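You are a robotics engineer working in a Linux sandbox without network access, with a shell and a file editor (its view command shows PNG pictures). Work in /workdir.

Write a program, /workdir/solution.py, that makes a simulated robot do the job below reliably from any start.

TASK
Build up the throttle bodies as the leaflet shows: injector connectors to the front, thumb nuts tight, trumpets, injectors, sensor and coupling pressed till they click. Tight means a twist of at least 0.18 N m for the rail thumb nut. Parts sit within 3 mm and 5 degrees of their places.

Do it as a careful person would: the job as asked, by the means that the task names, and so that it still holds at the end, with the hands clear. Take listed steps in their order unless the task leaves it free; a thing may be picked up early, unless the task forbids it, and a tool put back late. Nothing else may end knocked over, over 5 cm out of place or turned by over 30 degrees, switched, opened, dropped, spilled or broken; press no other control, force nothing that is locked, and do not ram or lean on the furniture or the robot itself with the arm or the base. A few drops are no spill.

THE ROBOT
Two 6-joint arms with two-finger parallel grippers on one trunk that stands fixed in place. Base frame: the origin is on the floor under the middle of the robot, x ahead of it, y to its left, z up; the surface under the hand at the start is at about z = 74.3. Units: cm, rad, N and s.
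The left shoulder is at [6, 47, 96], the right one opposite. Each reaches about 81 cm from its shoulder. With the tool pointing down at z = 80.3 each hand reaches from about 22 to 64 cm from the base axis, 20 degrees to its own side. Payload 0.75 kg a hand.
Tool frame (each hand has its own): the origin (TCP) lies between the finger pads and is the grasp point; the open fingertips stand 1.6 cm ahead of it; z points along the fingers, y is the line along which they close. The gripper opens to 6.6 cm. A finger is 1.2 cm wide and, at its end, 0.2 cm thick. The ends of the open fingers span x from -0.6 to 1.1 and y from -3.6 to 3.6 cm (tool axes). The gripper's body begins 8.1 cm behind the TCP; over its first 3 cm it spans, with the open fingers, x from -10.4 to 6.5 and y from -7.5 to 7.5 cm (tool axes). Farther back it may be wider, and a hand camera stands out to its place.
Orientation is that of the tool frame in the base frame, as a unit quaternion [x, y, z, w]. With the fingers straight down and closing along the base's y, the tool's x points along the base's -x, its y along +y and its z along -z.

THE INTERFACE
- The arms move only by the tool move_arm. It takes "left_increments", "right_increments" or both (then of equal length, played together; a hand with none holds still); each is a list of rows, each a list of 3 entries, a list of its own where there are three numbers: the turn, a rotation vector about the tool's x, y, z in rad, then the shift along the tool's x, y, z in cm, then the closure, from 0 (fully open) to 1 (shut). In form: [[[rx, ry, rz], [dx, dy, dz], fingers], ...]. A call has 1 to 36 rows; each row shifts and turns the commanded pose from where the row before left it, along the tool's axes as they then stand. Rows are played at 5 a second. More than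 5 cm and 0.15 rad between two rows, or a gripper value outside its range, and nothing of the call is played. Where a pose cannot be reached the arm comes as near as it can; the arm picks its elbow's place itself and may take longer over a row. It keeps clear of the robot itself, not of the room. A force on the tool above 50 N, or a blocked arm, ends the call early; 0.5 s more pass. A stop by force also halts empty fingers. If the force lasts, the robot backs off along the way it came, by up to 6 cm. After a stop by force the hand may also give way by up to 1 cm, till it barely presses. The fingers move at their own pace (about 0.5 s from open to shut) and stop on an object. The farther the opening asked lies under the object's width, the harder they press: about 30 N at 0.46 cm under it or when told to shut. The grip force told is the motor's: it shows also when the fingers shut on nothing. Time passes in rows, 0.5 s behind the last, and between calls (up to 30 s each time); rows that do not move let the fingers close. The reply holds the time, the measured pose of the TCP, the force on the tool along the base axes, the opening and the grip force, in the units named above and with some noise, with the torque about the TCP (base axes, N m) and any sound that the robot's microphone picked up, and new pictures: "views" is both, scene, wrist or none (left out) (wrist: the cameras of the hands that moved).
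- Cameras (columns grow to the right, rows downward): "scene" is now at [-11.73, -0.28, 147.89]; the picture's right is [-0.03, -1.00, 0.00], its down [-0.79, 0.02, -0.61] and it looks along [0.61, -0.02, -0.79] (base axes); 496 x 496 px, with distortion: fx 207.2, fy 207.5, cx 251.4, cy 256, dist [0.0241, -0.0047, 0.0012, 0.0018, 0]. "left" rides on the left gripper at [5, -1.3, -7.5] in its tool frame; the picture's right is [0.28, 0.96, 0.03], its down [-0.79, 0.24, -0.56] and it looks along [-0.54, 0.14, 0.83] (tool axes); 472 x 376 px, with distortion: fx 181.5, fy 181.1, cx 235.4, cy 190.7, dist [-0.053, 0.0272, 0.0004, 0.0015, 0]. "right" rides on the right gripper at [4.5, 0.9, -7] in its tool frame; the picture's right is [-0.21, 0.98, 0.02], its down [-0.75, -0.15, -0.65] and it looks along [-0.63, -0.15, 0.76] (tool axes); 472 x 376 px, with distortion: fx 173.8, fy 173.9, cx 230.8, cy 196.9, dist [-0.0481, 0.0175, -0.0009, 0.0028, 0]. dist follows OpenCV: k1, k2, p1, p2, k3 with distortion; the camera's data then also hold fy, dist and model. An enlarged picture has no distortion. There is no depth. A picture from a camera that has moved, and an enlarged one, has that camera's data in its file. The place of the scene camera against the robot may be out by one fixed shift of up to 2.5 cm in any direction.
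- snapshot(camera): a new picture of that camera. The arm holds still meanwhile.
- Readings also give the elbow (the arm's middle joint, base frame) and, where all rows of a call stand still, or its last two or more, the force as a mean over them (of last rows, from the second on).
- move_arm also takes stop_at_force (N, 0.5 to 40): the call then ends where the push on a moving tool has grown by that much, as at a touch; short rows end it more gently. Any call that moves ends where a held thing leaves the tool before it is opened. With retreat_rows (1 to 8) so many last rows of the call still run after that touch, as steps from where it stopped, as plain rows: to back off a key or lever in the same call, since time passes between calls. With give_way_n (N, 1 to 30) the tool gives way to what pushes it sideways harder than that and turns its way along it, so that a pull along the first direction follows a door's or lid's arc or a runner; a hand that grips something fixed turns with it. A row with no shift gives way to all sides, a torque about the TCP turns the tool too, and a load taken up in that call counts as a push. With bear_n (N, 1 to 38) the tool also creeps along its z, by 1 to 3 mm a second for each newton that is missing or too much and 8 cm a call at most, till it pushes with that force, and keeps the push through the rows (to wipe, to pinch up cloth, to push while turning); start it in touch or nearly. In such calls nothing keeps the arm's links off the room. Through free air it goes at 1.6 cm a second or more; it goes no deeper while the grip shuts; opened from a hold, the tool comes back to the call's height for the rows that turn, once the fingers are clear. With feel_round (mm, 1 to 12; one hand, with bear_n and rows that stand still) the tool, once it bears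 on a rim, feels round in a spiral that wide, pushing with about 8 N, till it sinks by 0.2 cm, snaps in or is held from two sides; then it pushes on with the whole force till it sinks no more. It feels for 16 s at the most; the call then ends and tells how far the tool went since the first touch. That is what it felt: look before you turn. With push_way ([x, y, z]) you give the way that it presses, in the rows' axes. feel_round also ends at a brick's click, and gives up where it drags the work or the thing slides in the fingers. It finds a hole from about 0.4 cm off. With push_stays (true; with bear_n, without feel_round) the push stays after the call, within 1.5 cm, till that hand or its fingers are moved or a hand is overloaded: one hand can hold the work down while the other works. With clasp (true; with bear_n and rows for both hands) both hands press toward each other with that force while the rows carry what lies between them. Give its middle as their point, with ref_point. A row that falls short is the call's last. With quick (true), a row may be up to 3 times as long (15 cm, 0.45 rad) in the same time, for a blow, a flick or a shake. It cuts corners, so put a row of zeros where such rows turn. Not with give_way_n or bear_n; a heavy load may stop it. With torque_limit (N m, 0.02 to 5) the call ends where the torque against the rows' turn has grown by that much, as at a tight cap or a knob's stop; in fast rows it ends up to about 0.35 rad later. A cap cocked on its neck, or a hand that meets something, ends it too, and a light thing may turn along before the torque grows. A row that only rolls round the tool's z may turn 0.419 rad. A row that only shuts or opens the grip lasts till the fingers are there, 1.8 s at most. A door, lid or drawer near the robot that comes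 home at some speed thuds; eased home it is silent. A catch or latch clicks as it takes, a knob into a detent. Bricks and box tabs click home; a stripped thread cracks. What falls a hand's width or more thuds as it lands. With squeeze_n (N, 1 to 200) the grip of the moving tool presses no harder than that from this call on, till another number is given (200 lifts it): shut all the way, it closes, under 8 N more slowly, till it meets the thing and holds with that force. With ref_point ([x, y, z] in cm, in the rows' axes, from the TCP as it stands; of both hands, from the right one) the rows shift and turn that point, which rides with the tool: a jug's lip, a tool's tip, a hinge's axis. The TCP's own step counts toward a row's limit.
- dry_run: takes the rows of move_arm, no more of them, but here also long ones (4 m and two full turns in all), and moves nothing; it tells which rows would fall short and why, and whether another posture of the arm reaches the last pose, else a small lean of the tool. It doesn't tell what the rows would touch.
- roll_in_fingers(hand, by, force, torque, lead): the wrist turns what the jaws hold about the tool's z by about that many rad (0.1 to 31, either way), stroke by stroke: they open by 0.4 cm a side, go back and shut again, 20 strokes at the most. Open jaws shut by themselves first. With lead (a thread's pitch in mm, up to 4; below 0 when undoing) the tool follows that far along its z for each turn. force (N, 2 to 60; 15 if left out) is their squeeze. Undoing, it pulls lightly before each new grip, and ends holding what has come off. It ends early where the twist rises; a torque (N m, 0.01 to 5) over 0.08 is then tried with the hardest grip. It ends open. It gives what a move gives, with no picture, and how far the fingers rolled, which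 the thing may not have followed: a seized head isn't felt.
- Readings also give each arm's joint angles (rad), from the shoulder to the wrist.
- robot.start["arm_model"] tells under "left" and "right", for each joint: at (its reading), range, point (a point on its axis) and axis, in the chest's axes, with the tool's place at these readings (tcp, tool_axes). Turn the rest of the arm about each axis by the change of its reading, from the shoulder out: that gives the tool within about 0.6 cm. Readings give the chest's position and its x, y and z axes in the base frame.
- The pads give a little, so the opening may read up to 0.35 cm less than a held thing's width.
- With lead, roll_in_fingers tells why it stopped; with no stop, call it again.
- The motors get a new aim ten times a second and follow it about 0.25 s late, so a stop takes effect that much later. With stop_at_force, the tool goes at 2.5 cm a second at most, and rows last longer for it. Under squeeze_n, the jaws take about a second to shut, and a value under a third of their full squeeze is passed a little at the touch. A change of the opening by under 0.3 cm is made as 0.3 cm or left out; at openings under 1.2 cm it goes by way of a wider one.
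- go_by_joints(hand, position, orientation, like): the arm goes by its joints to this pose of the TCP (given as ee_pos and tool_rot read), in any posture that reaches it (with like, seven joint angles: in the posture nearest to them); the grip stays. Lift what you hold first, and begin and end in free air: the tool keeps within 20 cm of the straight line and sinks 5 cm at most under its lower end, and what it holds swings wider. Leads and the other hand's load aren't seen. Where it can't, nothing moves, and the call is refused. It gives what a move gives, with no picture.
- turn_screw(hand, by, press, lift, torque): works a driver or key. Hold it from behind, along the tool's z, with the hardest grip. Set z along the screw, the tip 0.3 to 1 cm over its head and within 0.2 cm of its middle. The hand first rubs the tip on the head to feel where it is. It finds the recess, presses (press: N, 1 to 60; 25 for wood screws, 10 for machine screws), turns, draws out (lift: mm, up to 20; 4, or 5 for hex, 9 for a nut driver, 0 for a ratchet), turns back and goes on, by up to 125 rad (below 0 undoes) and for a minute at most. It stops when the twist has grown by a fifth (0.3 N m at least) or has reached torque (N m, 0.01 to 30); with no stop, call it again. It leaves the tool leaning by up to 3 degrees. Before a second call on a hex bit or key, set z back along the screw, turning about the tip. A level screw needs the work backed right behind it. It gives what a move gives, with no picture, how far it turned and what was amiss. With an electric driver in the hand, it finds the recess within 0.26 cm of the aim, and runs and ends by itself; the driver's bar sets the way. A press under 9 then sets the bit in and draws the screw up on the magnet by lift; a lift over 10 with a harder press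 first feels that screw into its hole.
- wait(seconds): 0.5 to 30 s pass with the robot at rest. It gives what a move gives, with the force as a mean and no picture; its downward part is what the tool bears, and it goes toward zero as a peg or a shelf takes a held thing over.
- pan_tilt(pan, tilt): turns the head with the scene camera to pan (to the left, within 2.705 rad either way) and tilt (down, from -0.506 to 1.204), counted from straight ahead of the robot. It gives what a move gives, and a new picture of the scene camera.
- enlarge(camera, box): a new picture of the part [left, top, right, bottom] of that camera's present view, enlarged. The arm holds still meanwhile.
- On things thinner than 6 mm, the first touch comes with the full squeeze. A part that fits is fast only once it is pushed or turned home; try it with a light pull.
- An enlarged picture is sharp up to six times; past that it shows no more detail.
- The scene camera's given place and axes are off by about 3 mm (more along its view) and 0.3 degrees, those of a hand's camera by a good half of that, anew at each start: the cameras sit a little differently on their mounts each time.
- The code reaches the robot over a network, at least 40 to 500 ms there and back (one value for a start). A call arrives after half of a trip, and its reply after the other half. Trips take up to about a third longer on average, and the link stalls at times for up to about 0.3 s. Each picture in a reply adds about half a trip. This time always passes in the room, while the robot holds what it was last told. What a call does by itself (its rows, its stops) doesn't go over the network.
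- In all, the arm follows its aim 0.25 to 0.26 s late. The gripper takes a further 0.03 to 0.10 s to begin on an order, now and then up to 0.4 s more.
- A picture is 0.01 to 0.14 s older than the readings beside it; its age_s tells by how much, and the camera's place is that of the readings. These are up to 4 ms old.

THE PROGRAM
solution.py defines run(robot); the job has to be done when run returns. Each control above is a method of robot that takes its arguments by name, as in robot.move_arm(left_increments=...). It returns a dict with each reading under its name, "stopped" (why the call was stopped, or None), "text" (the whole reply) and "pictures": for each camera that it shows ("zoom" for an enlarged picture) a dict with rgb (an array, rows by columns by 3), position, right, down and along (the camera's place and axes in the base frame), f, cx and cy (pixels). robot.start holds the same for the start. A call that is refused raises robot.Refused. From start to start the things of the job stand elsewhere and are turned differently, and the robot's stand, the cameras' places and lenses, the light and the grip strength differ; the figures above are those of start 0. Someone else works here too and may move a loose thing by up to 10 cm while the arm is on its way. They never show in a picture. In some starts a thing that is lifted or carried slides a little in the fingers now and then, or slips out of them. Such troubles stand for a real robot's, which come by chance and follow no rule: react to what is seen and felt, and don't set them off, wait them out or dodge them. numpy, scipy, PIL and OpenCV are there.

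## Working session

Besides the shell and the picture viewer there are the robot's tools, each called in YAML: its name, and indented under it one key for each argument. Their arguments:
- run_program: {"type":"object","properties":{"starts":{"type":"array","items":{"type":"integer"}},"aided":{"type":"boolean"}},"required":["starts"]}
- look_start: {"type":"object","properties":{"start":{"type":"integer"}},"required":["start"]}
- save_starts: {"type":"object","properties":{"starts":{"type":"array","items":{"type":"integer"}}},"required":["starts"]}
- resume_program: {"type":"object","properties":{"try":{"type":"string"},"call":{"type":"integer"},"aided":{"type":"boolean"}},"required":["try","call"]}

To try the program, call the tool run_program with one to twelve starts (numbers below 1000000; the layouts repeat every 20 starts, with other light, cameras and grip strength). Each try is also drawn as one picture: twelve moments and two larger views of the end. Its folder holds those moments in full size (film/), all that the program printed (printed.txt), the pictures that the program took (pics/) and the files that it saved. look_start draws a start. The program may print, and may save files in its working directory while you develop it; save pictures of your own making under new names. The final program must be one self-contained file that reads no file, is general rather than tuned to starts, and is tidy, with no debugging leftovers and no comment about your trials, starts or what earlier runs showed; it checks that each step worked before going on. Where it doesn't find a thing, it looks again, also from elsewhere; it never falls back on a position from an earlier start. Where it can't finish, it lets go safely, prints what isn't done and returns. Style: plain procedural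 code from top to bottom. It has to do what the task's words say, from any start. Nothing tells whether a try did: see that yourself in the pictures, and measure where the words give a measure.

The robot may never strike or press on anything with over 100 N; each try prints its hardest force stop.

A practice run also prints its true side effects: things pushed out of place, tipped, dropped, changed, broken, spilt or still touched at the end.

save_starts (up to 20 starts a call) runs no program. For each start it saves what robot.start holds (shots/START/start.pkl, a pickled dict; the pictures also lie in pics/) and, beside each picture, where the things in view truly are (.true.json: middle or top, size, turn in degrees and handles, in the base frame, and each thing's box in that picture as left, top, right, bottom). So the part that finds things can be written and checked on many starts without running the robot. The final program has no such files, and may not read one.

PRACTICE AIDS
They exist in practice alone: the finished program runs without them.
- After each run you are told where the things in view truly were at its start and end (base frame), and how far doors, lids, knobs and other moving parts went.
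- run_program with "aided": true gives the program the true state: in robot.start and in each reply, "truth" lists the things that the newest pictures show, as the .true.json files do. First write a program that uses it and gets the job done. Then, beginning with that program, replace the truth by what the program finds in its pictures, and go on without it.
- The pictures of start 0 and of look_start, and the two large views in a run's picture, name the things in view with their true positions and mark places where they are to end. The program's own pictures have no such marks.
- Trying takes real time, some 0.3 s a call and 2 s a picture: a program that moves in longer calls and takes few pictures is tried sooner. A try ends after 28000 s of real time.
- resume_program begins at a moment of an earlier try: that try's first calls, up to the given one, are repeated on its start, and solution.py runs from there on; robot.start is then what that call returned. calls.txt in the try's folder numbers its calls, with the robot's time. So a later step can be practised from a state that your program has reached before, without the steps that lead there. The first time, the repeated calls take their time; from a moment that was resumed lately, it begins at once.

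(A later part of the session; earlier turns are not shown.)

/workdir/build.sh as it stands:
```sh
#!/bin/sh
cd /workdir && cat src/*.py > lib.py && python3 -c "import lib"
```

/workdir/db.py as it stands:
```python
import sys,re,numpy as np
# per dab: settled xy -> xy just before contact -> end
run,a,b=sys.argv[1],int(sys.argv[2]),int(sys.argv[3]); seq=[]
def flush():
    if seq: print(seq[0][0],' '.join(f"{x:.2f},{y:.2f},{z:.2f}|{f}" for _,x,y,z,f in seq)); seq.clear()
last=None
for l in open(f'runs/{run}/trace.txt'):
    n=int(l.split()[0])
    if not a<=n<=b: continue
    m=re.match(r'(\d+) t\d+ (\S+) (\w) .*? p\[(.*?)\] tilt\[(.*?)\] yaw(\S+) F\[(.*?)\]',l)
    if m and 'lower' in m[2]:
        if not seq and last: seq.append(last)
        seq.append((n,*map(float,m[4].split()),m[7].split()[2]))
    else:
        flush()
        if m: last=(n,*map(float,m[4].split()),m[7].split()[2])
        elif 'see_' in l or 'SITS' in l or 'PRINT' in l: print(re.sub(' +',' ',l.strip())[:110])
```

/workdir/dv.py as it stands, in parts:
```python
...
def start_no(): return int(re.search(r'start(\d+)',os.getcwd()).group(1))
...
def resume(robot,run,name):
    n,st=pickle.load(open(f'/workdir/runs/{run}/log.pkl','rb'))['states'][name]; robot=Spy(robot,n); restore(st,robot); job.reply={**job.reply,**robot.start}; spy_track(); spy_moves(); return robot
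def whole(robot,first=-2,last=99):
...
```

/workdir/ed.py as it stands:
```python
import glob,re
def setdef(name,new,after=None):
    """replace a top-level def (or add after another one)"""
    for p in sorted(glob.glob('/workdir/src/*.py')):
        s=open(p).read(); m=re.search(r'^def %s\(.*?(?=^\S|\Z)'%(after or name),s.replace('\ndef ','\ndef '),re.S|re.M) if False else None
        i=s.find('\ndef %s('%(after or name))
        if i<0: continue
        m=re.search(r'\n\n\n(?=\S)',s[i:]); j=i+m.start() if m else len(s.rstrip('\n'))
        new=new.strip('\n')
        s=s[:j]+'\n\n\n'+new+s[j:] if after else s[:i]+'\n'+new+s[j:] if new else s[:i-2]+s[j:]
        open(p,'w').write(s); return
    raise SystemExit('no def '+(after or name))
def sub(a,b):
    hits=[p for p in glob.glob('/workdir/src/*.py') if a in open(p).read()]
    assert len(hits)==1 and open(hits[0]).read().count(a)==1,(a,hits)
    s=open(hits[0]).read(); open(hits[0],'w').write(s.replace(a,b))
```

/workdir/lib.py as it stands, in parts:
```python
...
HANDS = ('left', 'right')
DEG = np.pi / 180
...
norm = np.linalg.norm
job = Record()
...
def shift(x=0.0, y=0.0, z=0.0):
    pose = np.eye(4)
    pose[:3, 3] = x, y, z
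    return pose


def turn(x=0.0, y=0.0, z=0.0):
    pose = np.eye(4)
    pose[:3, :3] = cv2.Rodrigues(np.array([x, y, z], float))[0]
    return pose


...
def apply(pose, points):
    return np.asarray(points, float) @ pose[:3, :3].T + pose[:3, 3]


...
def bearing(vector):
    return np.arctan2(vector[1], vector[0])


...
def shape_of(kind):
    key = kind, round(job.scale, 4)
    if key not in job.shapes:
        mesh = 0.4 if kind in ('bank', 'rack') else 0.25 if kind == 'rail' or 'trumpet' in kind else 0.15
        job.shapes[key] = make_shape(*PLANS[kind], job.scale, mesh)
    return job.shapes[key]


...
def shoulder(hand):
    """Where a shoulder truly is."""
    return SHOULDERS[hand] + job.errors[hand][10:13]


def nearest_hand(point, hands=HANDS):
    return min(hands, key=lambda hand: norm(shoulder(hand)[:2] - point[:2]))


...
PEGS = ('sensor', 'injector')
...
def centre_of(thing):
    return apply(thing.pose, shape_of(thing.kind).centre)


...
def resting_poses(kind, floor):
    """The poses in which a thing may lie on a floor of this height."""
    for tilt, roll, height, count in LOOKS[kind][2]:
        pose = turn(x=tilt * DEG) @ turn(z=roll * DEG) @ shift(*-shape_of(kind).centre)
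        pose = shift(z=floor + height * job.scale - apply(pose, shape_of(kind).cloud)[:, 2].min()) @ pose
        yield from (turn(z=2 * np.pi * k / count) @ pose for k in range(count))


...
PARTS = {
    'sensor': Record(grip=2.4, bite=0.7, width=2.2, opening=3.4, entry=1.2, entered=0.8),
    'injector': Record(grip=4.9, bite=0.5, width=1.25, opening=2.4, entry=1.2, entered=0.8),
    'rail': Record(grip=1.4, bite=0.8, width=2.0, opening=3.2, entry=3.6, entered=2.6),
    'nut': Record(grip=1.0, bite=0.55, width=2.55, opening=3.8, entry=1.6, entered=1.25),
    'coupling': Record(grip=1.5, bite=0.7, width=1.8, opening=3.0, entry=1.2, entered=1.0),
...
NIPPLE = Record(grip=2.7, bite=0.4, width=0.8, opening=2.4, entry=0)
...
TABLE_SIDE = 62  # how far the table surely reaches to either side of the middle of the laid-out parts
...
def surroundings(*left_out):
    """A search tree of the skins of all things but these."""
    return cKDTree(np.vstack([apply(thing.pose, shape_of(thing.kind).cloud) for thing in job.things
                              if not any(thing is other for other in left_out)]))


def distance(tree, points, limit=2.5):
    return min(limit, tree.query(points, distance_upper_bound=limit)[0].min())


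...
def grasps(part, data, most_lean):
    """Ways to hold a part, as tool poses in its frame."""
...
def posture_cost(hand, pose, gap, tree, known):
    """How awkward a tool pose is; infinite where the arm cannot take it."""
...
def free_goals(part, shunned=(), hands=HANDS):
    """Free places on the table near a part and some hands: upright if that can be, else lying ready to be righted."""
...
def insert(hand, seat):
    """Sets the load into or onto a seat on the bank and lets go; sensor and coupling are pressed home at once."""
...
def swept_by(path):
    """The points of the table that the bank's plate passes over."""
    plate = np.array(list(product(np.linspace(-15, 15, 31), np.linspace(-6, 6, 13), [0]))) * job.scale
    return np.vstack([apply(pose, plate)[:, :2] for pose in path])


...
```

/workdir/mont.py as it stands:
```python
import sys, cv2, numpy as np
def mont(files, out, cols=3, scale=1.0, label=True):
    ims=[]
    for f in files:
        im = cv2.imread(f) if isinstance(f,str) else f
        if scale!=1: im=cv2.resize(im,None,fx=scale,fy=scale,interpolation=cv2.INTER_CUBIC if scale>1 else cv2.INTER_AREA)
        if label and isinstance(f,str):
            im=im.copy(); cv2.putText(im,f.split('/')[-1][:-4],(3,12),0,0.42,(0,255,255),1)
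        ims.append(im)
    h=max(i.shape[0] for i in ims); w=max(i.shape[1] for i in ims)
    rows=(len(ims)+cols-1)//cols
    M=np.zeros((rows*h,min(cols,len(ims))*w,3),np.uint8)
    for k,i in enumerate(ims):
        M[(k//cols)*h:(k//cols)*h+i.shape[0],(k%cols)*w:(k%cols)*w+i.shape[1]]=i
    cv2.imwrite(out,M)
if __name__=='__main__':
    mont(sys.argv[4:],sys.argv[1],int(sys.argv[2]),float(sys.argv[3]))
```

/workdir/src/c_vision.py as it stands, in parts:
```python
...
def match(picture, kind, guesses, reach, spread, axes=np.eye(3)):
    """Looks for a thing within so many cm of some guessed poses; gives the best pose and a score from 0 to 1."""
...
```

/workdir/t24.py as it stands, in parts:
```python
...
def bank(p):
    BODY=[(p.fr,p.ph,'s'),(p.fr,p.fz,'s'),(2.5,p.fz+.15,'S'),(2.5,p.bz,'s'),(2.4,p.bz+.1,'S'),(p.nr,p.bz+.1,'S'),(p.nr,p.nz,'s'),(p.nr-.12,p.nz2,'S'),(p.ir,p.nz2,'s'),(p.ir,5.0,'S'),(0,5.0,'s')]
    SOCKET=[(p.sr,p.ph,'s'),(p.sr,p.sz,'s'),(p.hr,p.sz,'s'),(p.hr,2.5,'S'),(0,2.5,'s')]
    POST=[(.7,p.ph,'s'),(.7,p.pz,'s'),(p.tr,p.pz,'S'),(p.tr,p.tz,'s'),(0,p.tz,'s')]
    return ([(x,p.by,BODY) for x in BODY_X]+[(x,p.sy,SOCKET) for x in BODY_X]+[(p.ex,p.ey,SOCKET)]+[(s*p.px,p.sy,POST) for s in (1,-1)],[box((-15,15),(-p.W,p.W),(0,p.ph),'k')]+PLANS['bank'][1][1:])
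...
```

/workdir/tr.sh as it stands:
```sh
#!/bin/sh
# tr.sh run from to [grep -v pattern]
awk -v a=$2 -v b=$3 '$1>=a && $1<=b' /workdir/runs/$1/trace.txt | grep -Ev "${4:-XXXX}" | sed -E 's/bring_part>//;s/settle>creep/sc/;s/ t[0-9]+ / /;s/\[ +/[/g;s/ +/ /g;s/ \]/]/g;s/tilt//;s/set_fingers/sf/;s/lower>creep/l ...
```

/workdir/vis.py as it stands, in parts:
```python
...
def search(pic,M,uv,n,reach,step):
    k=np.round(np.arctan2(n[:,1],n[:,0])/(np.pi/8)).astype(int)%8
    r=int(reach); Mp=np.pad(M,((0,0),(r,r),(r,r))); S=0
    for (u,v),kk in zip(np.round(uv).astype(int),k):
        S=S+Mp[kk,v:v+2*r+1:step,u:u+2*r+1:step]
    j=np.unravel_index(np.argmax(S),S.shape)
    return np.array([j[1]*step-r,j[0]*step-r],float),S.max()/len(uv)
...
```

```bash
cd /workdir && cat > e2.py <<'E'
from ed import *
setdef('free_goals','''def free_goals(part, shunned=(), hands=HANDS):
    """Free places on the table near a part and some hands: upright if that can be, else lying ready to be righted."""
    rests = [pose for pose in resting_poses(part.kind, job.table) if pose[2, 2] < 0.9 or part.kind not in PEGS]
    rests = [max(rests, key=lambda pose: pose[2, 2]), min(rests, key=lambda pose: abs(pose[2, 2]))]
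    tree, place, goals = surroundings(part), centre_of(part)[:2], []
    data = NIPPLE if part.kind == 'rail' else PARTS[part.kind]
    ground, lane = cKDTree(tree.data[::3, :2]), cKDTree(np.vstack([swept_by([job.bank.pose]), *shunned]))
    inverted = part.pose[2, 2] < -0.7
    for rest in rests[:1] if part.pose[2, 2] > 0.7 or part.kind in PEGS else rests[1:] if inverted else rests:
        lying, some = rest[2, 2] < 0.9, []
        if lying and abs(part.pose[2, 2]) < 0.7:
            rest = rest @ turn(z=bearing(rest[2]) - bearing(part.pose[2]))
        ways = sorted(grasps(Record(kind=part.kind, pose=rest), data, 48), key=lambda way: way[2, 2]) if lying else []
        righting = ways[:2] + ways[-2:] if inverted else ways[:2]
        for x, y, spin in product(range(27, 60, 4), range(-58, 59, 4), range(0, 360, 30)):
            pose, hand = shift(x, y) @ turn(z=spin * DEG) @ rest, nearest_hand((x, y), hands)
            outline, span = apply(pose, shape_of(part.kind).cloud[::60])[:, :2], norm(shoulder(hand)[:2] - (x, y))
            handy = 28 < span < 63 and abs(y - job.middle) < TABLE_SIDE
            if handy and distance(ground, outline, 4) > 3.5 and distance(lane, outline, 6) > 5:
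                cost = norm(place - (x, y)) / 30 + ((span - 43) / 20) ** 2
                cost += max(56, span, norm(shoulder(nearest_hand(place))[:2] - (x, y))) - 56
                cost += sum(4 + min(15, posture_cost(hand, pose @ way, data.opening, tree, {})) for way in righting)
                some.append((pose, cost))
        goals += sorted(some, key=lambda goal: goal[1])[:72]
    return [(pose @ turn(z=roll * DEG), cost) for pose, cost in goals for roll in range(0, 360, 30 if inverted else 360)]
''')
E
python3 e2.py && ./build.sh && python3 t83.py | cut -c1-260
```

```text
short trumpet (50, -47): r lean56@-90>41@-114 to [ 52. -44.] up0.1 c34 | SEAT right 3.7 7s
short trumpet (64, -28): r lean56@-30>41@126 to [ 52. -32.] up0.1 c34 | SEAT right 3.7 7s
short trumpet (42, -22): r lean56@120>41@-84 to [ 43. -24.] up0.1 c34 | SEAT right 3.7 8s
short trumpet (60, 0): l lean56@-15>43@48 to [46. 16.] up0.1 c37 | SEAT left 6.4 7s
short trumpet (40, 30): l lean56@60>41@96 to [43. 28.] up0.1 c34 | SEAT left 6.0 8s
long trumpet (64, -28): r lean56@-30>39@126 to [ 53. -32.] up0.1 c29 | SEAT right 3.8 7s
long trumpet (42, -22): r lean56@120>39@126 to [ 49. -24.] up0.1 c29 | SEAT right 3.8 7s
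long trumpet (60, 0): l lean56@-60>39@66 to [46. 15.] up0.1 c30 | SEAT left 3.9 6s
long trumpet (40, 30): l lean56@60>39@-114 to [44. 33.] up0.1 c29 | SEAT left 3.9 8s
nut (50, -47): r lean48@60>42@-114 to [ 43. -57.] up0.0 c41 | SEAT right 4.9 8s
nut (42, -22): r lean48@120>42@126 to [ 47. -23.] up0.0 c40 | SEAT right 4.9 8s
nut (60, 0): l lean48@-30>42@-114 to [43. 19.] up0.0 c41 | SEAT left 8.3 6s
nut (40, 30): l lean48@60>42@-114 to [43. 31.] up0.0 c40 | SEAT left 8.3 8s
```

```bash
cd /workdir && cat wrap.py && cat > solution.py <<'E'
import sys; sys.path.insert(0,'/workdir')
from dv import *
def run(robot):
    robot=resume(robot,f'054_start{start_no()}','12'); whole(robot,13,13)
E
```

```text
import sys; sys.path.insert(0,'/workdir')
from dv import *
def run(robot): whole(robot)
```

resume_program:
  try: "054_start272"
  call: 894

```text
start 272: the program ran to its end; ended at 1751 s after 54 calls; force stops 0; side effects: none; picture: runs/055_start272/film.png
truly, at the start (base frame, cm): trumpet seal ring middle [75.7, -42.4, 75.3]; trumpet seal ring middle [38.6, 0.0, 75.3]; trumpet seal ring middle [41.9, -43.0, 75.3]; fuel rail middle [55.2, 41.7, 76.5], turned 177.0 degrees; short intake trumpet middle [56.8, -52.4, 76.9], turned 76.0 degrees; green injector middle [59.0, 24.7, 78.1], turned -86.0 degrees; long intake trumpet middle [56.8, -44.5, 77.9], turned 117.0 degrees; green injector middle [59.3, 20.1, 78.1], turned -86.0 degrees; short intake trumpet middle [66.8, -27.1, 76.9], turned 83.0 degrees; green injector middle [59.6, 15.6, 78.1], turned -86.0 degrees; air pressure sensor middle [59.1, 29.3, 77.6], turned -86.0 degrees; fuel coupling middle [51.5, 14.4, 76.6], turned 92.0 degrees; rail thumb nut middle [54.3, 19.4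, 75.7], turned 75.0 degrees; rail thumb nut middle [48.8, 28.7, 75.7], turned 134.0 degrees; throttle body bank middle [54.5, -6.7, 79.9], turned -119.0 degrees
truly, at the end (base frame, cm): trumpet seal ring middle [32.5, -12.5, 81.2]; trumpet seal ring middle [33.0, 1.8, 81.2]; trumpet seal ring middle [32.8, -5.4, 81.2]; fuel rail middle [27.3, -5.3, 83.0], turned 88.0 degrees; short intake trumpet middle [32.5, -12.6, 83.6], turned -141.0 degrees; green injector middle [26.6, -12.4, 79.8], turned -91.0 degrees; long intake trumpet middle [32.7, -5.3, 84.6], turned 175.0 degrees; green injector middle [26.8, -5.2, 79.8], turned -90.0 degrees; short intake trumpet middle [32.9, 1.9, 83.6], turned 143.0 degrees; green injector middle [27.1, 2.0, 79.8], turned -91.0 degrees; air pressure sensor middle [33.8, 7.2, 79.3], turned -147.0 degrees; fuel coupling middle [27.3, -5.2, 85.0], turned 61.0 degrees; rail thumb nut middle [27.0, -16.2, 84.1], turned 27.0 degrees; rail thumb nut middle [27.7, 5.8, 84.1], turned -131.0 degrees
done 948 real 146 cpu 17
```

```bash
cd /workdir; ./tr.sh 055_start272 894 950 'sc r|relax' | cut -c1-140 | head -40; for r in 262 286; do grep -n "force on the\|blocked" runs/054_start$r/trace.txt | cut -c1-260; done; ./tr.sh 054_start262 183 200 | cut -c1-150
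```

```text
896 survey>park>travel r - p[51.09 8.68 24.4] [-0.4 0.5] yaw-108.9 F[2 0 4] gap6.6 g0.0 T-0.03 
899 SEE bank_in s bank [0.45 0.01 0.01 -0. 0. -0.38] q 0.68
900 pick>grip>travel r - p[42.06 21.04 6.2] [-55.1 -1.3] yaw2.4 F[-7 3 3] gap6.6 g0.0 T0.13 
901 SEE see_loose r short trumpet [-0.16 -0.15 -0.11 0.08 -0.13 0.] q 0.88
902 grip>sc r - p[41.6 21.1 4.36] [-56.2 -1.] yaw1.1 F[-7 3 3] gap6.6 g0.1 T0.06 
903 grip>sc r - p[41.26 21.18 4.32] [-56.1 -1.2] yaw2.2 F[2 -2 -3] gap6.6 g0.0 T0.07 
904 grip>sc r - p[40.61 21.07 3.13] [-56. -1.7] yaw2.1 F[-4 1 3] gap6.6 g0.1 T0.12 
905 grip>sc r - p[39.89 21.06 1.69] [-56. -1.8] yaw1.7 F[-3 0 3] gap6.6 g0.0 T0.13 
906 pick>grip>sf r - p[39.85 21.05 1.67] [-55.7 -2.1] yaw1.7 F[-3 0 3] gap4.3 g32.8 T0.11 
907 set_aside>pick>creep r short trumpet p[40.5 21.01 5.77] [-0.7 -0.3] yaw92.6 F[4 -1 -5] gap4.3 g33.1 T-0.15 
908 SEE see_load r short trumpet [0.02 0.01 -0.06 -0.26 0.12 -0.07] q 0.8
909 set_aside>put_down>travel r short trumpet p[36.66 23.39 4.7] [66.8 -22.1] yaw67.7 F[-5 -2 2] gap4.3 g33.1 T-0.1 
910 put_down>sc r short trumpet p[36.77 23.22 3.14] [66.5 -22.2] yaw67.6 F[-2 0 2] gap4.3 g32.7 T-0.08 
911 put_down>lo r short trumpet p[36.78 23.19 2.76] [66.3 -22.4] yaw67.4 F[-2 -1 1] gap4.3 g32.7 T-0.09 
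912 put_down>lo r short trumpet p[36.79 23.17 2.46] [66.3 -22.4] yaw67.4 F[-3 -1 2] gap4.3 g33.2 T-0.02 
913 put_down>lo r short trumpet p[36.76 23.08 2.03] [66.5 -22.2] yaw67.5 F[-9 -3 3] gap4.3 g32.7 T-0.06 
914 put_down>lo r short trumpet p[36.82 23.23 2.] [66.3 -22.4] yaw67.4 F[-9 -3 6] gap4.3 g33.2 T-0.13 
915 put_down>lo r short trumpet p[36.83 23.34 2.] [66.4 -22.3] yaw67.5 F[-11 -2 10] gap4.3 g32.9 T-0.16 
917 put_down>draw_off>sf r - p[38.66 22.62 1.6] [37.3 -15.1] yaw-22.7 F[-2 -1 0] gap6.6 g0.1 T0.01 
918 put_down>draw_off>creep r - p[37.8 22.96 4.16] [37.1 -13.8] yaw-22.4 F[5 1 -4] gap6.6 g0.0 T0.05 
920 survey>park>travel r - p[51.16 8.72 24.45] [-0.2 0.2] yaw-108.7 F[2 0 4] gap6.6 g0.0 T0.01 
923 SEE bank_in s bank [0. -0. 0.02 0. -0. -0.03] q 0.66
924 pick>grip>travel r - p[41.23 21.15 6.51] [-37.4 12.8] yaw-22.0 F[2 0 3] gap6.6 g0.0 T0.15 
925 SEE see_loose r short trumpet [0.07 0.07 -0.18 -0.19 0.09 -0.96] q 0.88
926 grip>sc r - p[40.75 21.62 4.38] [-37. 13.4] yaw-24.1 F[-1 -1 2] gap6.6 g0.1 T0.12 
927 grip>sc r - p[40.34 21.68 4.35] [-37.4 13.5] yaw-23.4 F[-1 0 3] gap6.6 g0.0 T0.06 
928 grip>sc r - p[40. 21.92 3.22] [-37.5 13.9] yaw-23.5 F[2 -1 1] gap6.6 g0.0 T0.13 
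929 grip>sc r - p[39.44 22.14 1.71] [-37. 14.2] yaw-23.3 F[1 0 2] gap6.6 g0.2 T0.02 
930 pick>grip>sf r - p[39.47 22.1 1.63] [-36.9 14.2] yaw-23.4 F[0 0 3] gap5.09 g32.8 T0.1 
931 pick>creep r short trumpet p[36.53 22.97 3.75] [66.3 -22.4] yaw67.3 F[3 -1 -5] gap5.09 g32.7 T-0.15 
932 SEE see_load r short trumpet [-0.02 -0.02 -0.05 -0.16 -0.12 0.26] q 0.92
934 insert>line_up>travel r short trumpet p[7.35 2.12 9.52] [0.1 -0.5] yaw-30.2 F[2 0 2] gap5.06 g32.2 T0.1 
935 SEE see_bank r bank [-0.44 0.01 0.15 0.94 0.3 0.61] q 0.55
936 SEE see_load r short trumpet [0.04 -0.04 -0.05 0.69 0.9 0.1] q 0.92
937 dab>sc r short trumpet p[7.11 2.13 8.17] [-0.1 0.2] yaw-29.9 F[2 0 3] gap5.06 g32.8 T0.09 
938 dab>lo r short trumpet p[7.01 2.04 7.8] [-0. 0.1] yaw-30.0 F[1 1 2] gap5.06 g32.2 T0.11 
939 dab>lo r short trumpet p[7.07 1.95 7.49] [-0.2 0.3] yaw-29.6 F[-2 -2 3] gap5.06 g32.4 T0.04 
940 dab>lo r short trumpet p[7.02 1.9 7.12] [0.1 0.7] yaw-29.7 F[-1 -1 2] gap5.06 g32.1 T0.07 
941 dab>lo r short trumpet p[7.05 1.95 6.71] [-0.8 0.7] yaw-29.7 F[0 0 3] gap5.06 g32.0 T0.05 
942 dab>lo r short trumpet p[7.05 1.99 6.68] [-0.8 0.6] yaw-29.8 F[-2 -2 6] gap5.06 g32.4 T0.09 
123:187 EVENT move_arm {'stops so far': '1, the hardest at 56 N', 'stopped in row 21 (left hand)': 'the force on the tool passed its limit at 56 N (the readings are from after the stop); the commanded pose is now the measured one'} stopped in row 21 (left hand
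125:187 PRINT Trying again: a move was stopped: stopped in row 21 (left hand): the force on the tool passed its limit at 56 N (the readings are from after the stop); the commanded pose is now the measured one
275:276 EVENT move_arm {'stops so far': '2, the hardest at 56 N', 'stopped in row 21 (left hand)': 'the force on the tool passed its limit at 54 N (the readings are from after the stop); the commanded pose is now the measured one'} stopped in row 21 (left hand
277:276 PRINT Trying again: a move was stopped: stopped in row 21 (left hand): the force on the tool passed its limit at 54 N (the readings are from after the stop); the commanded pose is now the measured one
170:230 EVENT move_arm {'stops so far': '1, the hardest at 56 N', 'stopped in row 21 (left hand)': 'the force on the tool passed its limit at 56 N (the readings are from after the stop); the commanded pose is now the measured one'} stopped in row 21 (left hand
172:230 PRINT Trying again: a move was stopped: stopped in row 21 (left hand): the force on the tool passed its limit at 56 N (the readings are from after the stop); the commanded pose is now the measured one
2017:1298 EVENT move_arm {'stops so far': '2, the hardest at 56 N', 'stopped in row 7 (right hand)': 'the arm was blocked (hand on something outside); the commanded pose is now the measured one'} stopped in row 7 (right hand): the arm was blocked (hand on some
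2019:1298 PRINT Trying again: a move was stopped: stopped in row 7 (right hand): the arm was blocked (hand on something outside); the commanded pose is now the measured one
183 insert>press l sensor p[-12.85 2.94 2.18] [-0.6 -0.8] yaw-60.1 F[2 -3 28] gap1.98 g32.8 T0.0 
184 insert>press l sensor p[-12.86 2.94 2.18] [-0.5 -0.8] yaw-60.1 F[2 -2 30] gap1.98 g33.0 T0.01 
185 insert>press l sensor p[-12.86 2.95 2.18] [-0.5 -0.8] yaw-60.1 F[3 -3 34] gap1.98 g33.4 T0.02 
186 insert>press l sensor p[-12.87 2.95 2.18] [-0.5 -0.8] yaw-60.1 F[4 -5 37] gap1.98 g33.7 T0.06 
187 EVENT move_arm {'stops so far': '1, the hardest at 56 N', 'stopped in row 21 (left hand)': 'the force on the tool passed its limit at 56
187 insert>press l sensor p[-12.82 2.93 2.17] [-0.6 -0.8] yaw-59.9 F[1 -2 5] gap1.98 g33.1 T0.01 
187 PRINT Trying again: a move was stopped: stopped in row 21 (left hand): the force on the tool passed its limit at 56 N (the readings are 
188 EVENT move_arm {'stops so far': '1, the hardest at 56 N'} 
188 recover>relax l sensor p[-12.81 2.93 2.19] [-0.7 -0.5] yaw-59.9 F[2 -3 -4] gap1.98 g33.5 T-0.02 
189 SEE see_load l sensor [0.04 0.01 0.29 1.54 0.05 0.14] q 0.83
190 EVENT move_arm {'stops so far': '1, the hardest at 56 N'} 
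190 recover>glide l sensor p[-12.67 3.1 11.54] [-0.2 -1.3] yaw-59.9 F[0 0 -5] gap1.98 g32.9 T-0.01 
191 EVENT go_by_joints {'stops so far': '1, the hardest at 56 N'} 
192 EVENT go_by_joints {'stops so far': '1, the hardest at 56 N'} 
193 EVENT move_arm {'stops so far': '1, the hardest at 56 N'} 
194 EVENT move_arm {'stops so far': '1, the hardest at 56 N'} 
194 survey>park>travel l sensor p[-63.33 6.76 24.07] [-0.7 1.5] yaw64.3 F[2 0 4] gap1.98 g33.5 T-0.03 
197 SEE bank_in s bank [0.11 0.13 -0. -0.01 -0. -0.53] q 0.71
198 EVENT move_arm {'stops so far': '1, the hardest at 56 N'} 
199 EVENT move_arm {'stops so far': '1, the hardest at 56 N'} 
199 insert>line_up>travel l sensor p[-12.84 2.85 5.48] [-0.6 -0.6] yaw120.0 F[2 -2 2] gap1.98 g33.1 T0.0 
200 SEE see_bank l bank [-0.04 -0.1 0.01 -0.33 0.03 0.47] q 0.62
```

```bash
cd /workdir && python3 db.py 054_start262 150 330 | cut -c1-420 | head -40; ./tr.sh 054_start262 166 186 | cut -c1-120
```

```text
152 SEE see_loose l sensor [ 0.09 0.27 -0.07 0.07 0.15 -0.01] q 0.82
160 SEE see_load l sensor [-0.1 0.07 0.15 0.07 -0.69 -0.03] q 0.88
163 SEE see_bank l bank [-0.05 -0.18 -0.11 0.07 0.32 0.31] q 0.67
164 SEE see_load l sensor [ 0.01 0.02 -0.07 0.29 -0.46 -0. ] q 0.87
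165 -12.83,2.91,3.95|2 -12.63,2.71,3.69|1 -12.71,2.93,3.32|3 -12.79,3.00,3.08|3 -12.77,3.04,2.69|4 -12.77,3.01,2.51|5 -12.74,3.01,2.50|11
173 SEE see_load l sensor [-0.04 -0.01 0.03 0.19 -0.52 -0.03] q 0.81
187 PRINT Trying again: a move was stopped: stopped in row 21 (left hand): the force on the tool passed its li
189 SEE see_load l sensor [0.04 0.01 0.29 1.54 0.05 0.14] q 0.83
200 SEE see_bank l bank [-0.04 -0.1 0.01 -0.33 0.03 0.47] q 0.62
201 SEE see_load l sensor [ 0.03 0.09 -0.34 2.06 -0.22 0.04] q 0.88
203 SEE see_bank l bank [ 0.03 0.01 -0. -0.2 -0.02 0.12] q 0.56
204 SEE see_load l sensor [-0. -0.03 0.05 -0.21 -0.28 0. ] q 0.87
205 -12.83,2.88,4.11|2 -12.82,2.87,3.76|3
205 -12.83,2.88,4.11|2 -12.71,2.92,3.32|2
205 -12.83,2.88,4.11|2 -12.72,2.94,3.26|10
210 SEE see_load l sensor [ 0.01 0.04 -0.03 0.03 0.03 0. ] q 0.89
212 SEE see_bank l bank [-0.01 0.02 -0.03 -0.18 -0.04 0.03] q 0.55
213 SEE see_load l sensor [-0.02 0.01 0.01 0.05 0.42 -0.01] q 0.87
215 -12.86,2.83,3.88|0 -12.73,2.86,3.68|2
215 -12.86,2.83,3.88|0 -12.71,2.84,3.37|2
215 -12.86,2.83,3.88|0 -12.77,2.88,3.31|8
215 -12.86,2.83,3.88|0 -12.79,2.91,3.26|13
221 SEE see_load l sensor [ 0.01 -0.02 0. 0.06 -0.08 -0. ] q 0.88
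223 SEE see_bank l bank [-0.01 0. -0.02 -0.15 -0.06 0.04] q 0.59
224 SEE see_load l sensor [-0.03 0. 0.02 0.09 0.02 0. ] q 0.87
232 -12.53,2.90,3.94|2 -12.64,3.06,3.71|3
232 -12.53,2.90,3.94|2 -12.80,2.93,3.26|4
232 -12.53,2.90,3.94|2 -12.78,2.94,3.26|12
237 SEE see_load l sensor [ 0.03 -0. -0.01 0.03 0.03 0. ] q 0.89
239 SEE see_bank l bank [-0. 0.02 -0.01 -0.17 -0.06 -0.01] q 0.56
240 SEE see_load l sensor [-0.01 0.02 0.02 0.15 -0.34 -0.02] q 0.87
241 -12.84,2.90,4.25|3 -12.79,2.96,3.92|2
241 -12.84,2.90,4.25|3 -12.79,3.08,3.61|2
241 -12.84,2.90,4.25|3 -12.81,3.05,3.35|3
241 -12.84,2.90,4.25|3 -12.79,2.98,3.27|8
241 -12.84,2.90,4.25|3 -12.78,2.97,3.26|12
248 SEE see_load l sensor [ 0.02 -0.01 -0.03 0.06 -0.07 -0. ] q 0.88
250 SEE see_bank l bank [ 0.01 -0. -0.02 -0.19 0.02 0.01] q 0.57
251 SEE see_load l sensor [-0. -0.01 -0. -0.22 0.09 -0. ] q 0.87
254 -12.66,2.86,3.92|1 -12.58,2.93,3.89|2
166 dab>lo l sensor p[-12.63 2.71 3.69] [-0.6 -0.2] yaw-59.9 F[-1 1 1] gap1.98 g33.0 T-0.04 
167 dab>lo l sensor p[-12.71 2.93 3.32] [-0.9 -0.] yaw-59.9 F[0 -1 3] gap1.98 g32.9 T0.0 
168 dab>lo l sensor p[-12.79 3. 3.08] [-0.6 -0.4] yaw-60.0 F[0 -1 3] gap1.98 g33.0 T0.0 
169 dab>lo l sensor p[-12.77 3.04 2.69] [-0.3 -0.6] yaw-59.9 F[2 -1 4] gap1.98 g33.1 T0.0 
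170 dab>lo l sensor p[-12.77 3.01 2.51] [-0.7 -0.2] yaw-59.9 F[-2 3 5] gap1.98 g33.0 T0.04 
171 dab>lo l sensor p[-12.74 3.01 2.5] [-0.7 -0.2] yaw-59.9 F[-3 5 11] gap1.98 g33.2 T0.05 
172 insert>dab>relax l sensor p[-12.74 2.99 2.5] [-0.6 -0.1] yaw-59.9 F[0 -1 2] gap1.98 g33.0 T-0.02 
173 SEE see_load l sensor [-0.04 -0.01 0.03 0.19 -0.52 -0.03] q 0.81
174 insert>press l sensor p[-12.73 2.99 2.54] [-0.6 -0.7] yaw-60.1 F[1 -2 2] gap1.98 g33.7 T0.0 
175 insert>press l sensor p[-12.73 2.99 2.53] [-0.6 -0.8] yaw-60.1 F[3 -4 5] gap1.98 g32.9 T0.0 
176 insert>press l sensor p[-12.73 2.99 2.51] [-0.6 -0.8] yaw-60.1 F[4 -6 12] gap1.98 g32.2 T0.01 
177 insert>press l sensor p[-12.75 3. 2.51] [-0.6 -0.8] yaw-60.1 F[2 -3 13] gap1.98 g33.1 T0.01 
178 insert>press l sensor p[-12.77 3. 2.51] [-0.5 -0.8] yaw-60.1 F[0 0 15] gap1.98 g32.4 T0.02 
179 insert>press l sensor p[-12.79 3. 2.5] [-0.5 -0.8] yaw-60.2 F[2 -3 20] gap1.98 g33.0 T0.03 
180 insert>press l sensor p[-12.81 2.97 2.42] [-0.5 -0.8] yaw-60.2 F[3 -4 23] gap1.98 g32.6 T-0.02 
181 insert>press l sensor p[-12.82 2.96 2.41] [-0.5 -0.8] yaw-60.0 F[4 -5 24] gap1.98 g33.0 T-0.04 
182 insert>press l sensor p[-12.82 2.95 2.25] [-0.6 -0.8] yaw-60.0 F[4 -5 26] gap1.98 g33.0 T0.08 
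183 insert>press l sensor p[-12.85 2.94 2.18] [-0.6 -0.8] yaw-60.1 F[2 -3 28] gap1.98 g32.8 T0.0 
184 insert>press l sensor p[-12.86 2.94 2.18] [-0.5 -0.8] yaw-60.1 F[2 -2 30] gap1.98 g33.0 T0.01 
185 insert>press l sensor p[-12.86 2.95 2.18] [-0.5 -0.8] yaw-60.1 F[3 -3 34] gap1.98 g33.4 T0.02 
186 insert>press l sensor p[-12.87 2.95 2.18] [-0.5 -0.8] yaw-60.1 F[4 -5 37] gap1.98 g33.7 T0.06 
```

```bash
cd /workdir && cat > pz.py <<'E'
import re,sys,glob
for run in sorted(sum([glob.glob(f'runs/{a}_*') for a in sys.argv[1:]],[])):
    out=[];cur=None
    for l in open(run+'/trace.txt'):
        m=re.match(r'(\d+) t\d+ (\S+) (\w) (.*?) p\[(.*?)\] .*F\[(.*?)\] gap\S+ g\S+ T\S+ ?(\w*)',l)
        if 'MARK' in l: mk=l.split()[-1]
        if not m: continue
        F=[int(v) for v in m[6].split()]; f=round(sum(v*v for v in F)**.5)
        if m[2].endswith('press'):
            if cur is None: cur=[int(mk)+1,'H' if 'push_home' in m[2] else 'G',[],'']; out.append(cur)
            if not cur[3]: cur[2].append(f)
            if m[7]: cur[3]='*'
        else:
            cur=None
            if m[7]=='snap': out.append([int(mk)+1,'l',[f],'*'])
    print(run[5:],' '.join(f"{k}{w}{'/'.join(map(str,F[-3:])) if max(F)>35 else max(F)}{s}" for k,w,F,s in out))
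E
python3 pz.py 054 049 | cut -c1-330
```

```text
049_start260 0G17* 1H11* 2H9* 3H16*
049_start261 0G28* 1H15* 2H13* 3H20* 7G24 7H16* 11l16* 12H12* 13l19* 13H18
049_start263 0G25* 1H18* 2H7* 3H12* 7G20 7H28* 11H34/42/13 11H30* 12H22* 13H28*
049_start264 0l12* 0G15 1H19* 2H19* 3H19* 7G21 7H28* 11H31* 12H20* 13l11*
049_start265 0G41/43/18 0H40/47/4 0H32/42/9 0H41/46/7 0H41/44/5 0H39/44/11 0H39/44/9 0H37/41/48 0H39/42/8 0H35/40/7 0H41/48/8 0H42/44/12 0H40/43/10 0H39/38/45
049_start266 0l5* 0G10 1H10* 2H6*
049_start269 0G26* 1H29* 2H28* 3H34* 7G25* 11H27* 12H24* 13H27*
049_start271 0G33* 1H8* 2H10* 3l8* 3H8 3H5*
049_start274 0l11* 0G10 1H28* 2H30* 3H26* 7G15* 11H42/48/15 11H33/40/47 11H42/48/12 11H37/49/12 11H39/44/12 11H40/43/10 11H36/43/14 11H34* 12H24* 13H24*
049_start275 0G27* 1H27* 2H31* 3H30* 7G28* 11H18* 12H25* 13H18*
049_start278 0l17* 0G17 1H8* 2H8* 3H7*
049_start279 0G16* 1H5* 2H4* 3H7* 7G26* 11H17* 12H15* 13H11*
054_start262 0G34/38/5 0G34/38/6 0G37/31/7 0H27* 1H20* 2H20* 3H18* 7G15* 11H20* 12H16* 13H25*
054_start267 0l10* 0G6 1H25* 2H16* 3H26/30/36* 7G25* 11H14* 12H17* 13l11*
054_start268 0G12* 1H6* 2H10* 3l3* 3H9 3H7* 3l8* 3H10 3l2* 3H6 3H9* 7G25* 11H19* 12H18* 13H21*
054_start270 0G11* 1H19* 2H22* 3H20* 7G17* 11l13* 11H13 12H16* 13H15*
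054_start272 0l8* 0G6 1H12* 2H7* 3H10* 7G25* 11l7* 12l7*
054_start273 0l14* 0G2 1H13* 2H12* 3l8* 3H11* 7G28* 11H41/38/16 11H39/44/15 11H37/35/14 11H28* 12H22* 13H32*
054_start276 0l18* 0G7 1H8* 2H14* 3H15* 7G13* 11H30* 12H31* 13H32*
054_start277 0G31* 1H26* 2H26* 3H28* 7G27* 11H41/36/14 11H28* 12H35* 13H27*
054_start280 0G33* 1H25* 2H31* 3H31*
054_start285 0G25* 1H28* 2H28* 3H28* 7G35* 11H28* 12H28* 13H16*
054_start286 0G35/39/6 0G42/31/3 0H30* 1H20* 2H20* 3H22* 7G21 7H30* 11H40/37/12 11H41/33/10 11H31* 12H27* 13H33*
054_start291 0G13* 1H26* 2H18* 3H19* 7G23* 11H27* 12H32* 13H31*
```

```bash
cd /workdir && grep "MARK 1[01]" runs/054_start273/trace.txt; a=$(grep "MARK 10" runs/054_start273/trace.txt | cut -d' ' -f1); b=$(grep "MARK 11" runs/054_start273/trace.txt | cut -d' ' -f1); ./tr.sh 054_start273 $((a+22)) $b 'travel|relax|sc |bank_in|sf |creep' | sed 's/push_home>//;s/yaw[-0-9.]* //;s/ g[0-9.]* T.* / /' | cut -c1-110 | head -120
```

```text
1062 MARK 10
1195 MARK 11
1097 SEE see_load r short trumpet [0.02 -0.02 -0.09 -1.2 0.84 -0.57] q 0.69
1099 insert>draw_off>sf r - p[-7.11 2.03 9.48] [-8.6 1.6] F[3 5 1] gap6.59 
1105 SEE see_bank l bank [-0.53 -0.51 0.27 0.1 0.28 0.31] q 0.53
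1106 SEE inspect l short trumpet [0.05 0.02 -1.13 1.1 0.34 -0.29] q 0.71
1106 SITS short trumpet [-6.98 2.08 6.92] [0.7 1.1] 179.1
1115 press l - p[-6.74 2. 9.98] [1.3 0.9] F[-6 5 13] gap3.86 
1116 press l - p[-6.7 1.96 9.93] [1.4 0.9] F[-6 3 20] gap3.84 
1117 press l - p[-6.69 1.96 9.93] [1.4 0.8] F[-6 6 21] gap3.84 
1118 press l - p[-6.71 1.92 9.93] [1.2 0.7] F[-6 4 24] gap3.84 
1119 press l - p[-6.72 1.89 9.92] [1.2 0.6] F[-7 6 28] gap3.84 
1120 press l - p[-6.72 1.89 9.92] [1.2 0.6] F[-6 4 31] gap3.84 
1121 press l - p[-6.71 1.88 9.92] [1.2 0.6] F[-7 5 34] gap3.84 
1122 press l - p[-6.7 1.88 9.91] [1.2 0.6] F[-9 9 39] gap3.82 
1123 press l - p[-6.32 1.68 9.87] [2. 0.3] F[-17 12 32] gap3.65 
1124 press l - p[-6.34 1.67 9.89] [1.6 0.3] F[-6 3 15] gap3.65 
1126 draw_off>sf l - p[-6.29 1.54 9.96] [1.3 1.] F[-1 0 5] gap3.19 
1129 SEE see_bank l bank [0.04 -0.07 0.31 0.27 0.62 0.07] q 0.69
1130 SEE inspect l short trumpet [0.07 0.07 -1.49 0.05 -0.55 -0.18] q 0.86
1130 SITS short trumpet [-6.99 2.13 6.56] [0.8 0.5] 179.0
1140 press l - p[-6.71 2.03 9.88] [1.4 1.2] F[-4 4 13] gap3.84 
1141 press l - p[-6.71 2.04 9.86] [1.5 1.2] F[-2 1 17] gap3.84 
1142 press l - p[-6.68 2.06 9.85] [1.6 1.2] F[-2 0 23] gap3.84 
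1143 press l - p[-6.68 2.05 9.85] [1.6 1.2] F[0 -2 24] gap3.84 
1144 press l - p[-6.68 2.04 9.84] [1.6 1.2] F[-1 -1 27] gap3.84 
1145 press l - p[-6.71 2. 9.83] [1.5 1.1] F[-6 6 30] gap3.82 
1146 press l - p[-6.7 2. 9.83] [1.4 0.9] F[-3 3 34] gap3.81 
1147 press l - p[-6.69 2. 9.83] [1.4 0.9] F[-2 2 39] gap3.81 
1148 press l - p[-6.52 1.92 9.78] [1.5 0.8] F[-6 -2 44] gap3.72 
1149 press l - p[-6.53 1.89 9.81] [1.6 0.8] F[0 -2 15] gap3.72 
1151 draw_off>sf l - p[-6.48 1.77 9.96] [1.3 1.] F[1 -4 5] gap3.23 
1154 SEE see_bank l bank [0.04 0.01 0.32 0.14 0.59 0.05] q 0.69
1155 SEE inspect l short trumpet [0.05 0.03 -1.49 0.06 0.12 0.02] q 0.86
1155 SITS short trumpet [-6.95 2.09 6.57] [0.8 0.6] 179.0
1166 press l - p[-6.58 2.04 9.96] [1.1 1.1] F[-4 6 14] gap3.88 
1167 press l - p[-6.57 2.04 9.94] [1.1 1.1] F[-4 5 17] gap3.88 
1168 press l - p[-6.57 2.04 9.94] [1.1 1.1] F[-3 5 21] gap3.88 
1169 press l - p[-6.56 2.02 9.93] [1.1 1.1] F[-5 7 25] gap3.86 
1170 press l - p[-6.56 2.02 9.93] [1.1 1.1] F[-5 6 29] gap3.86 
1171 press l - p[-6.56 2.01 9.93] [1.1 1.] F[-4 3 32] gap3.86 
1172 press l - p[-6.56 2. 9.92] [1.2 1.] F[-3 2 37] gap3.86 
1173 press l - p[-6.29 1.79 9.82] [1.3 1.] F[-16 10 30] gap3.71 
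1174 press l - p[-6.29 1.79 9.84] [1.3 0.5] F[-5 4 12] gap3.71 
1176 draw_off>sf l - p[-6.19 1.73 10.01] [1.1 0.8] F[-1 1 4] gap3.23 
1179 SEE see_bank l bank [0.09 -0.03 0.29 0.32 0.7 -0.09] q 0.69
1180 SEE inspect l short trumpet [0.03 0.06 -1.48 -0.18 -0.12 0.02] q 0.85
1180 SITS short trumpet [-6.97 2.08 6.57] [0.6 0.5] 179.0
1189 press l - p[-6.76 2.14 10.02] [0.9 1.1] F[-7 11 14] gap3.92 
1190 press l - p[-6.73 2.15 10.01] [1. 1.1] F[-6 8 19] gap3.92 
1191 EVENT move_arm {'heard': 'snap'} 
1191 press l - p[-6.81 2.13 9.96] [0.8 1.] F[-2 5 27] gap3.91 snap
1192 press l - p[-6.81 2.14 9.97] [0.8 1.1] F[-5 6 16] gap3.92 
1194 draw_off>sf l - p[-6.89 2.21 10.] [0.4 1.7] F[3 -4 1] gap3.22 
1195 MARK 11
```

```bash
cd /workdir && cat > pz2.py <<'E'
import re,sys,glob,numpy as np
for run in sorted(sum([glob.glob(f'runs/{a}_*') for a in sys.argv[1:]],[])):
    cur=None;out=[]
    for l in open(run+'/trace.txt'):
        m=re.match(r'(\d+) t\d+ (\S+) (\w) (.*?) p\[(.*?)\] tilt\[(.*?)\] yaw(\S+) F\[(.*?)\] gap(\S+) g\S+ T\S+ ?(\w*)',l)
        if 'MARK' in l: mk=int(l.split()[-1])+1
        if 'SITS' in l: sit=np.array(re.search(r'\[(.*?)\]',l)[1].split(),float)
        if not m: continue
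        if m[2].endswith('press') and mk>10:
            if cur is None: cur=[mk,m[3],0,'',None]; out.append(cur)
            F=np.array(m[8].split(),int)
            if not cur[3] and cur[2]<36: cur[2]=round(np.linalg.norm(F)); cur[4]=(np.array(m[5].split(),float)-sit).round(2),np.array(m[6].split(),float).round(),round(float(m[7])),F
            if m[10]: cur[3]='*'
        else: cur=None
    for c in out:
        if c[2]>22: print(run[-3:],*c[:4],*c[4])
E
python3 pz2.py 054 049 | cut -c1-130
```

```text
263 11 l 42  [ 0.28 -0.21  3.24] [2. 0.] -153 [-2 -3 42]
263 11 l 30 * [0.3  0.05 3.58] [1. 0.] -154 [ 1 -1 30]
263 13 r 28 * [-0.03  0.04  3.16] [-1. -0.] -43 [-4 -5 27]
264 11 l 31 * [0.04 0.25 3.19] [-1.  0.] -147 [-1  3 31]
269 11 l 27 * [0.14 0.17 3.46] [1. 1.] -150 [-2  3 27]
269 12 r 24 * [-0.11  0.15  5.12] [-0.  0.] -33 [-2 -2 24]
269 13 r 27 * [-0.01 -0.09  3.31] [-0. -0.] -40 [-3 -4 27]
274 11 l 42  [ 0.28 -0.19  3.32] [2. 1.] -150 [-2  1 42]
274 11 r 40  [-0.23 -0.23  3.68] [-3.  1.] -27 [-2  1 40]
274 11 l 38  [ 0.25 -0.04  3.29] [1. 1.] -150 [-4  5 37]
274 11 r 36  [-0.18 -0.21  3.61] [-3.  1.] -27 [-1  1 36]
274 11 l 39  [ 0.49 -0.21  3.61] [3. 2.] -150 [-2 -4 39]
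274 11 r 38  [-0.29 -0.14  3.64] [-3.  1.] -28 [-1  0 38]
274 11 l 36  [ 0.43 -0.17  3.31] [2. 1.] -150 [-4  1 36]
274 11 r 34 * [-0.35  0.09  3.62] [-4.  1.] -28 [ 3  5 33]
274 12 r 24 * [-0.08  0.16  5.57] [-1. -0.] -31 [-3 -4 23]
274 13 r 24 * [-0.17  0.13  3.64] [-0.  1.] -37 [ 1  0 24]
275 12 r 25 * [-0.25  0.11  5.57] [-1. -0.] -31 [-2 -5 24]
262 13 r 25 * [-0.12  0.08  3.31] [-1.  0.] -38 [-1  0 25]
273 11 l 41  [ 0.28 -0.2   2.99] [1. 1.] -149 [-9  9 39]
273 11 l 39  [ 0.3  -0.13  3.27] [1. 1.] -150 [-2  2 39]
273 11 l 37  [ 0.39 -0.09  3.35] [1. 1.] -150 [-3  2 37]
273 11 l 28 * [0.16 0.05 3.39] [1. 1.] -150 [-2  5 27]
273 13 r 32 * [-0.13  0.09  3.14] [-1. -0.] -36 [ 1 -2 32]
276 11 l 30 * [0.07 0.24 3.05] [-0.  1.] -149 [-3  6 29]
276 12 r 31 * [-0.4   0.11  5.17] [-1.  0.] -30 [-2 -2 31]
276 13 r 32 * [0.03 0.03 3.24] [-0.  0.] -36 [-2 -4 32]
277 11 l 39  [ 0.21 -0.17  3.37] [ 1. -0.] -147 [-2  0 39]
277 11 l 28 * [0.19 0.16 3.39] [1. 1.] -147 [ 2 -4 28]
277 12 r 35 * [-0.24 -0.14  5.96] [-1.  1.] -30 [ 2  6 34]
277 13 r 27 * [-0.07  0.14  3.7 ] [-0.  0.] -36 [-3 -5 26]
285 11 l 28 * [0.08 0.13 3.16] [2. 2.] -148 [ 3 -3 28]
285 12 r 28 * [-0.04  0.08  5.36] [-0. -1.] -30 [-4 -4 27]
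286 11 l 40  [ 0.39 -0.2   3.04] [1. 1.] -146 [-3 -2 40]
286 11 l 41  [ 0.48 -0.25  3.04] [1. 1.] -146 [-2 -2 41]
286 11 l 31 * [0.11 0.17 2.97] [-0.  1.] -147 [-1  2 31]
286 12 r 27 * [-0.1   0.2   5.05] [0. 1.] -29 [-6 -9 25]
286 13 r 33 * [0.   0.15 2.91] [0. 0.] -33 [ 0  0 33]
291 11 l 27 * [0.05 0.04 3.13] [ 1. -0.] -148 [-3  7 26]
291 12 r 32 * [-0.01  0.24  5.12] [0. 1.] -29 [ 0 -2 32]
291 13 r 31 * [-0.17  0.06  3.37] [-1. -0.] -33 [-1 -4 31]
```

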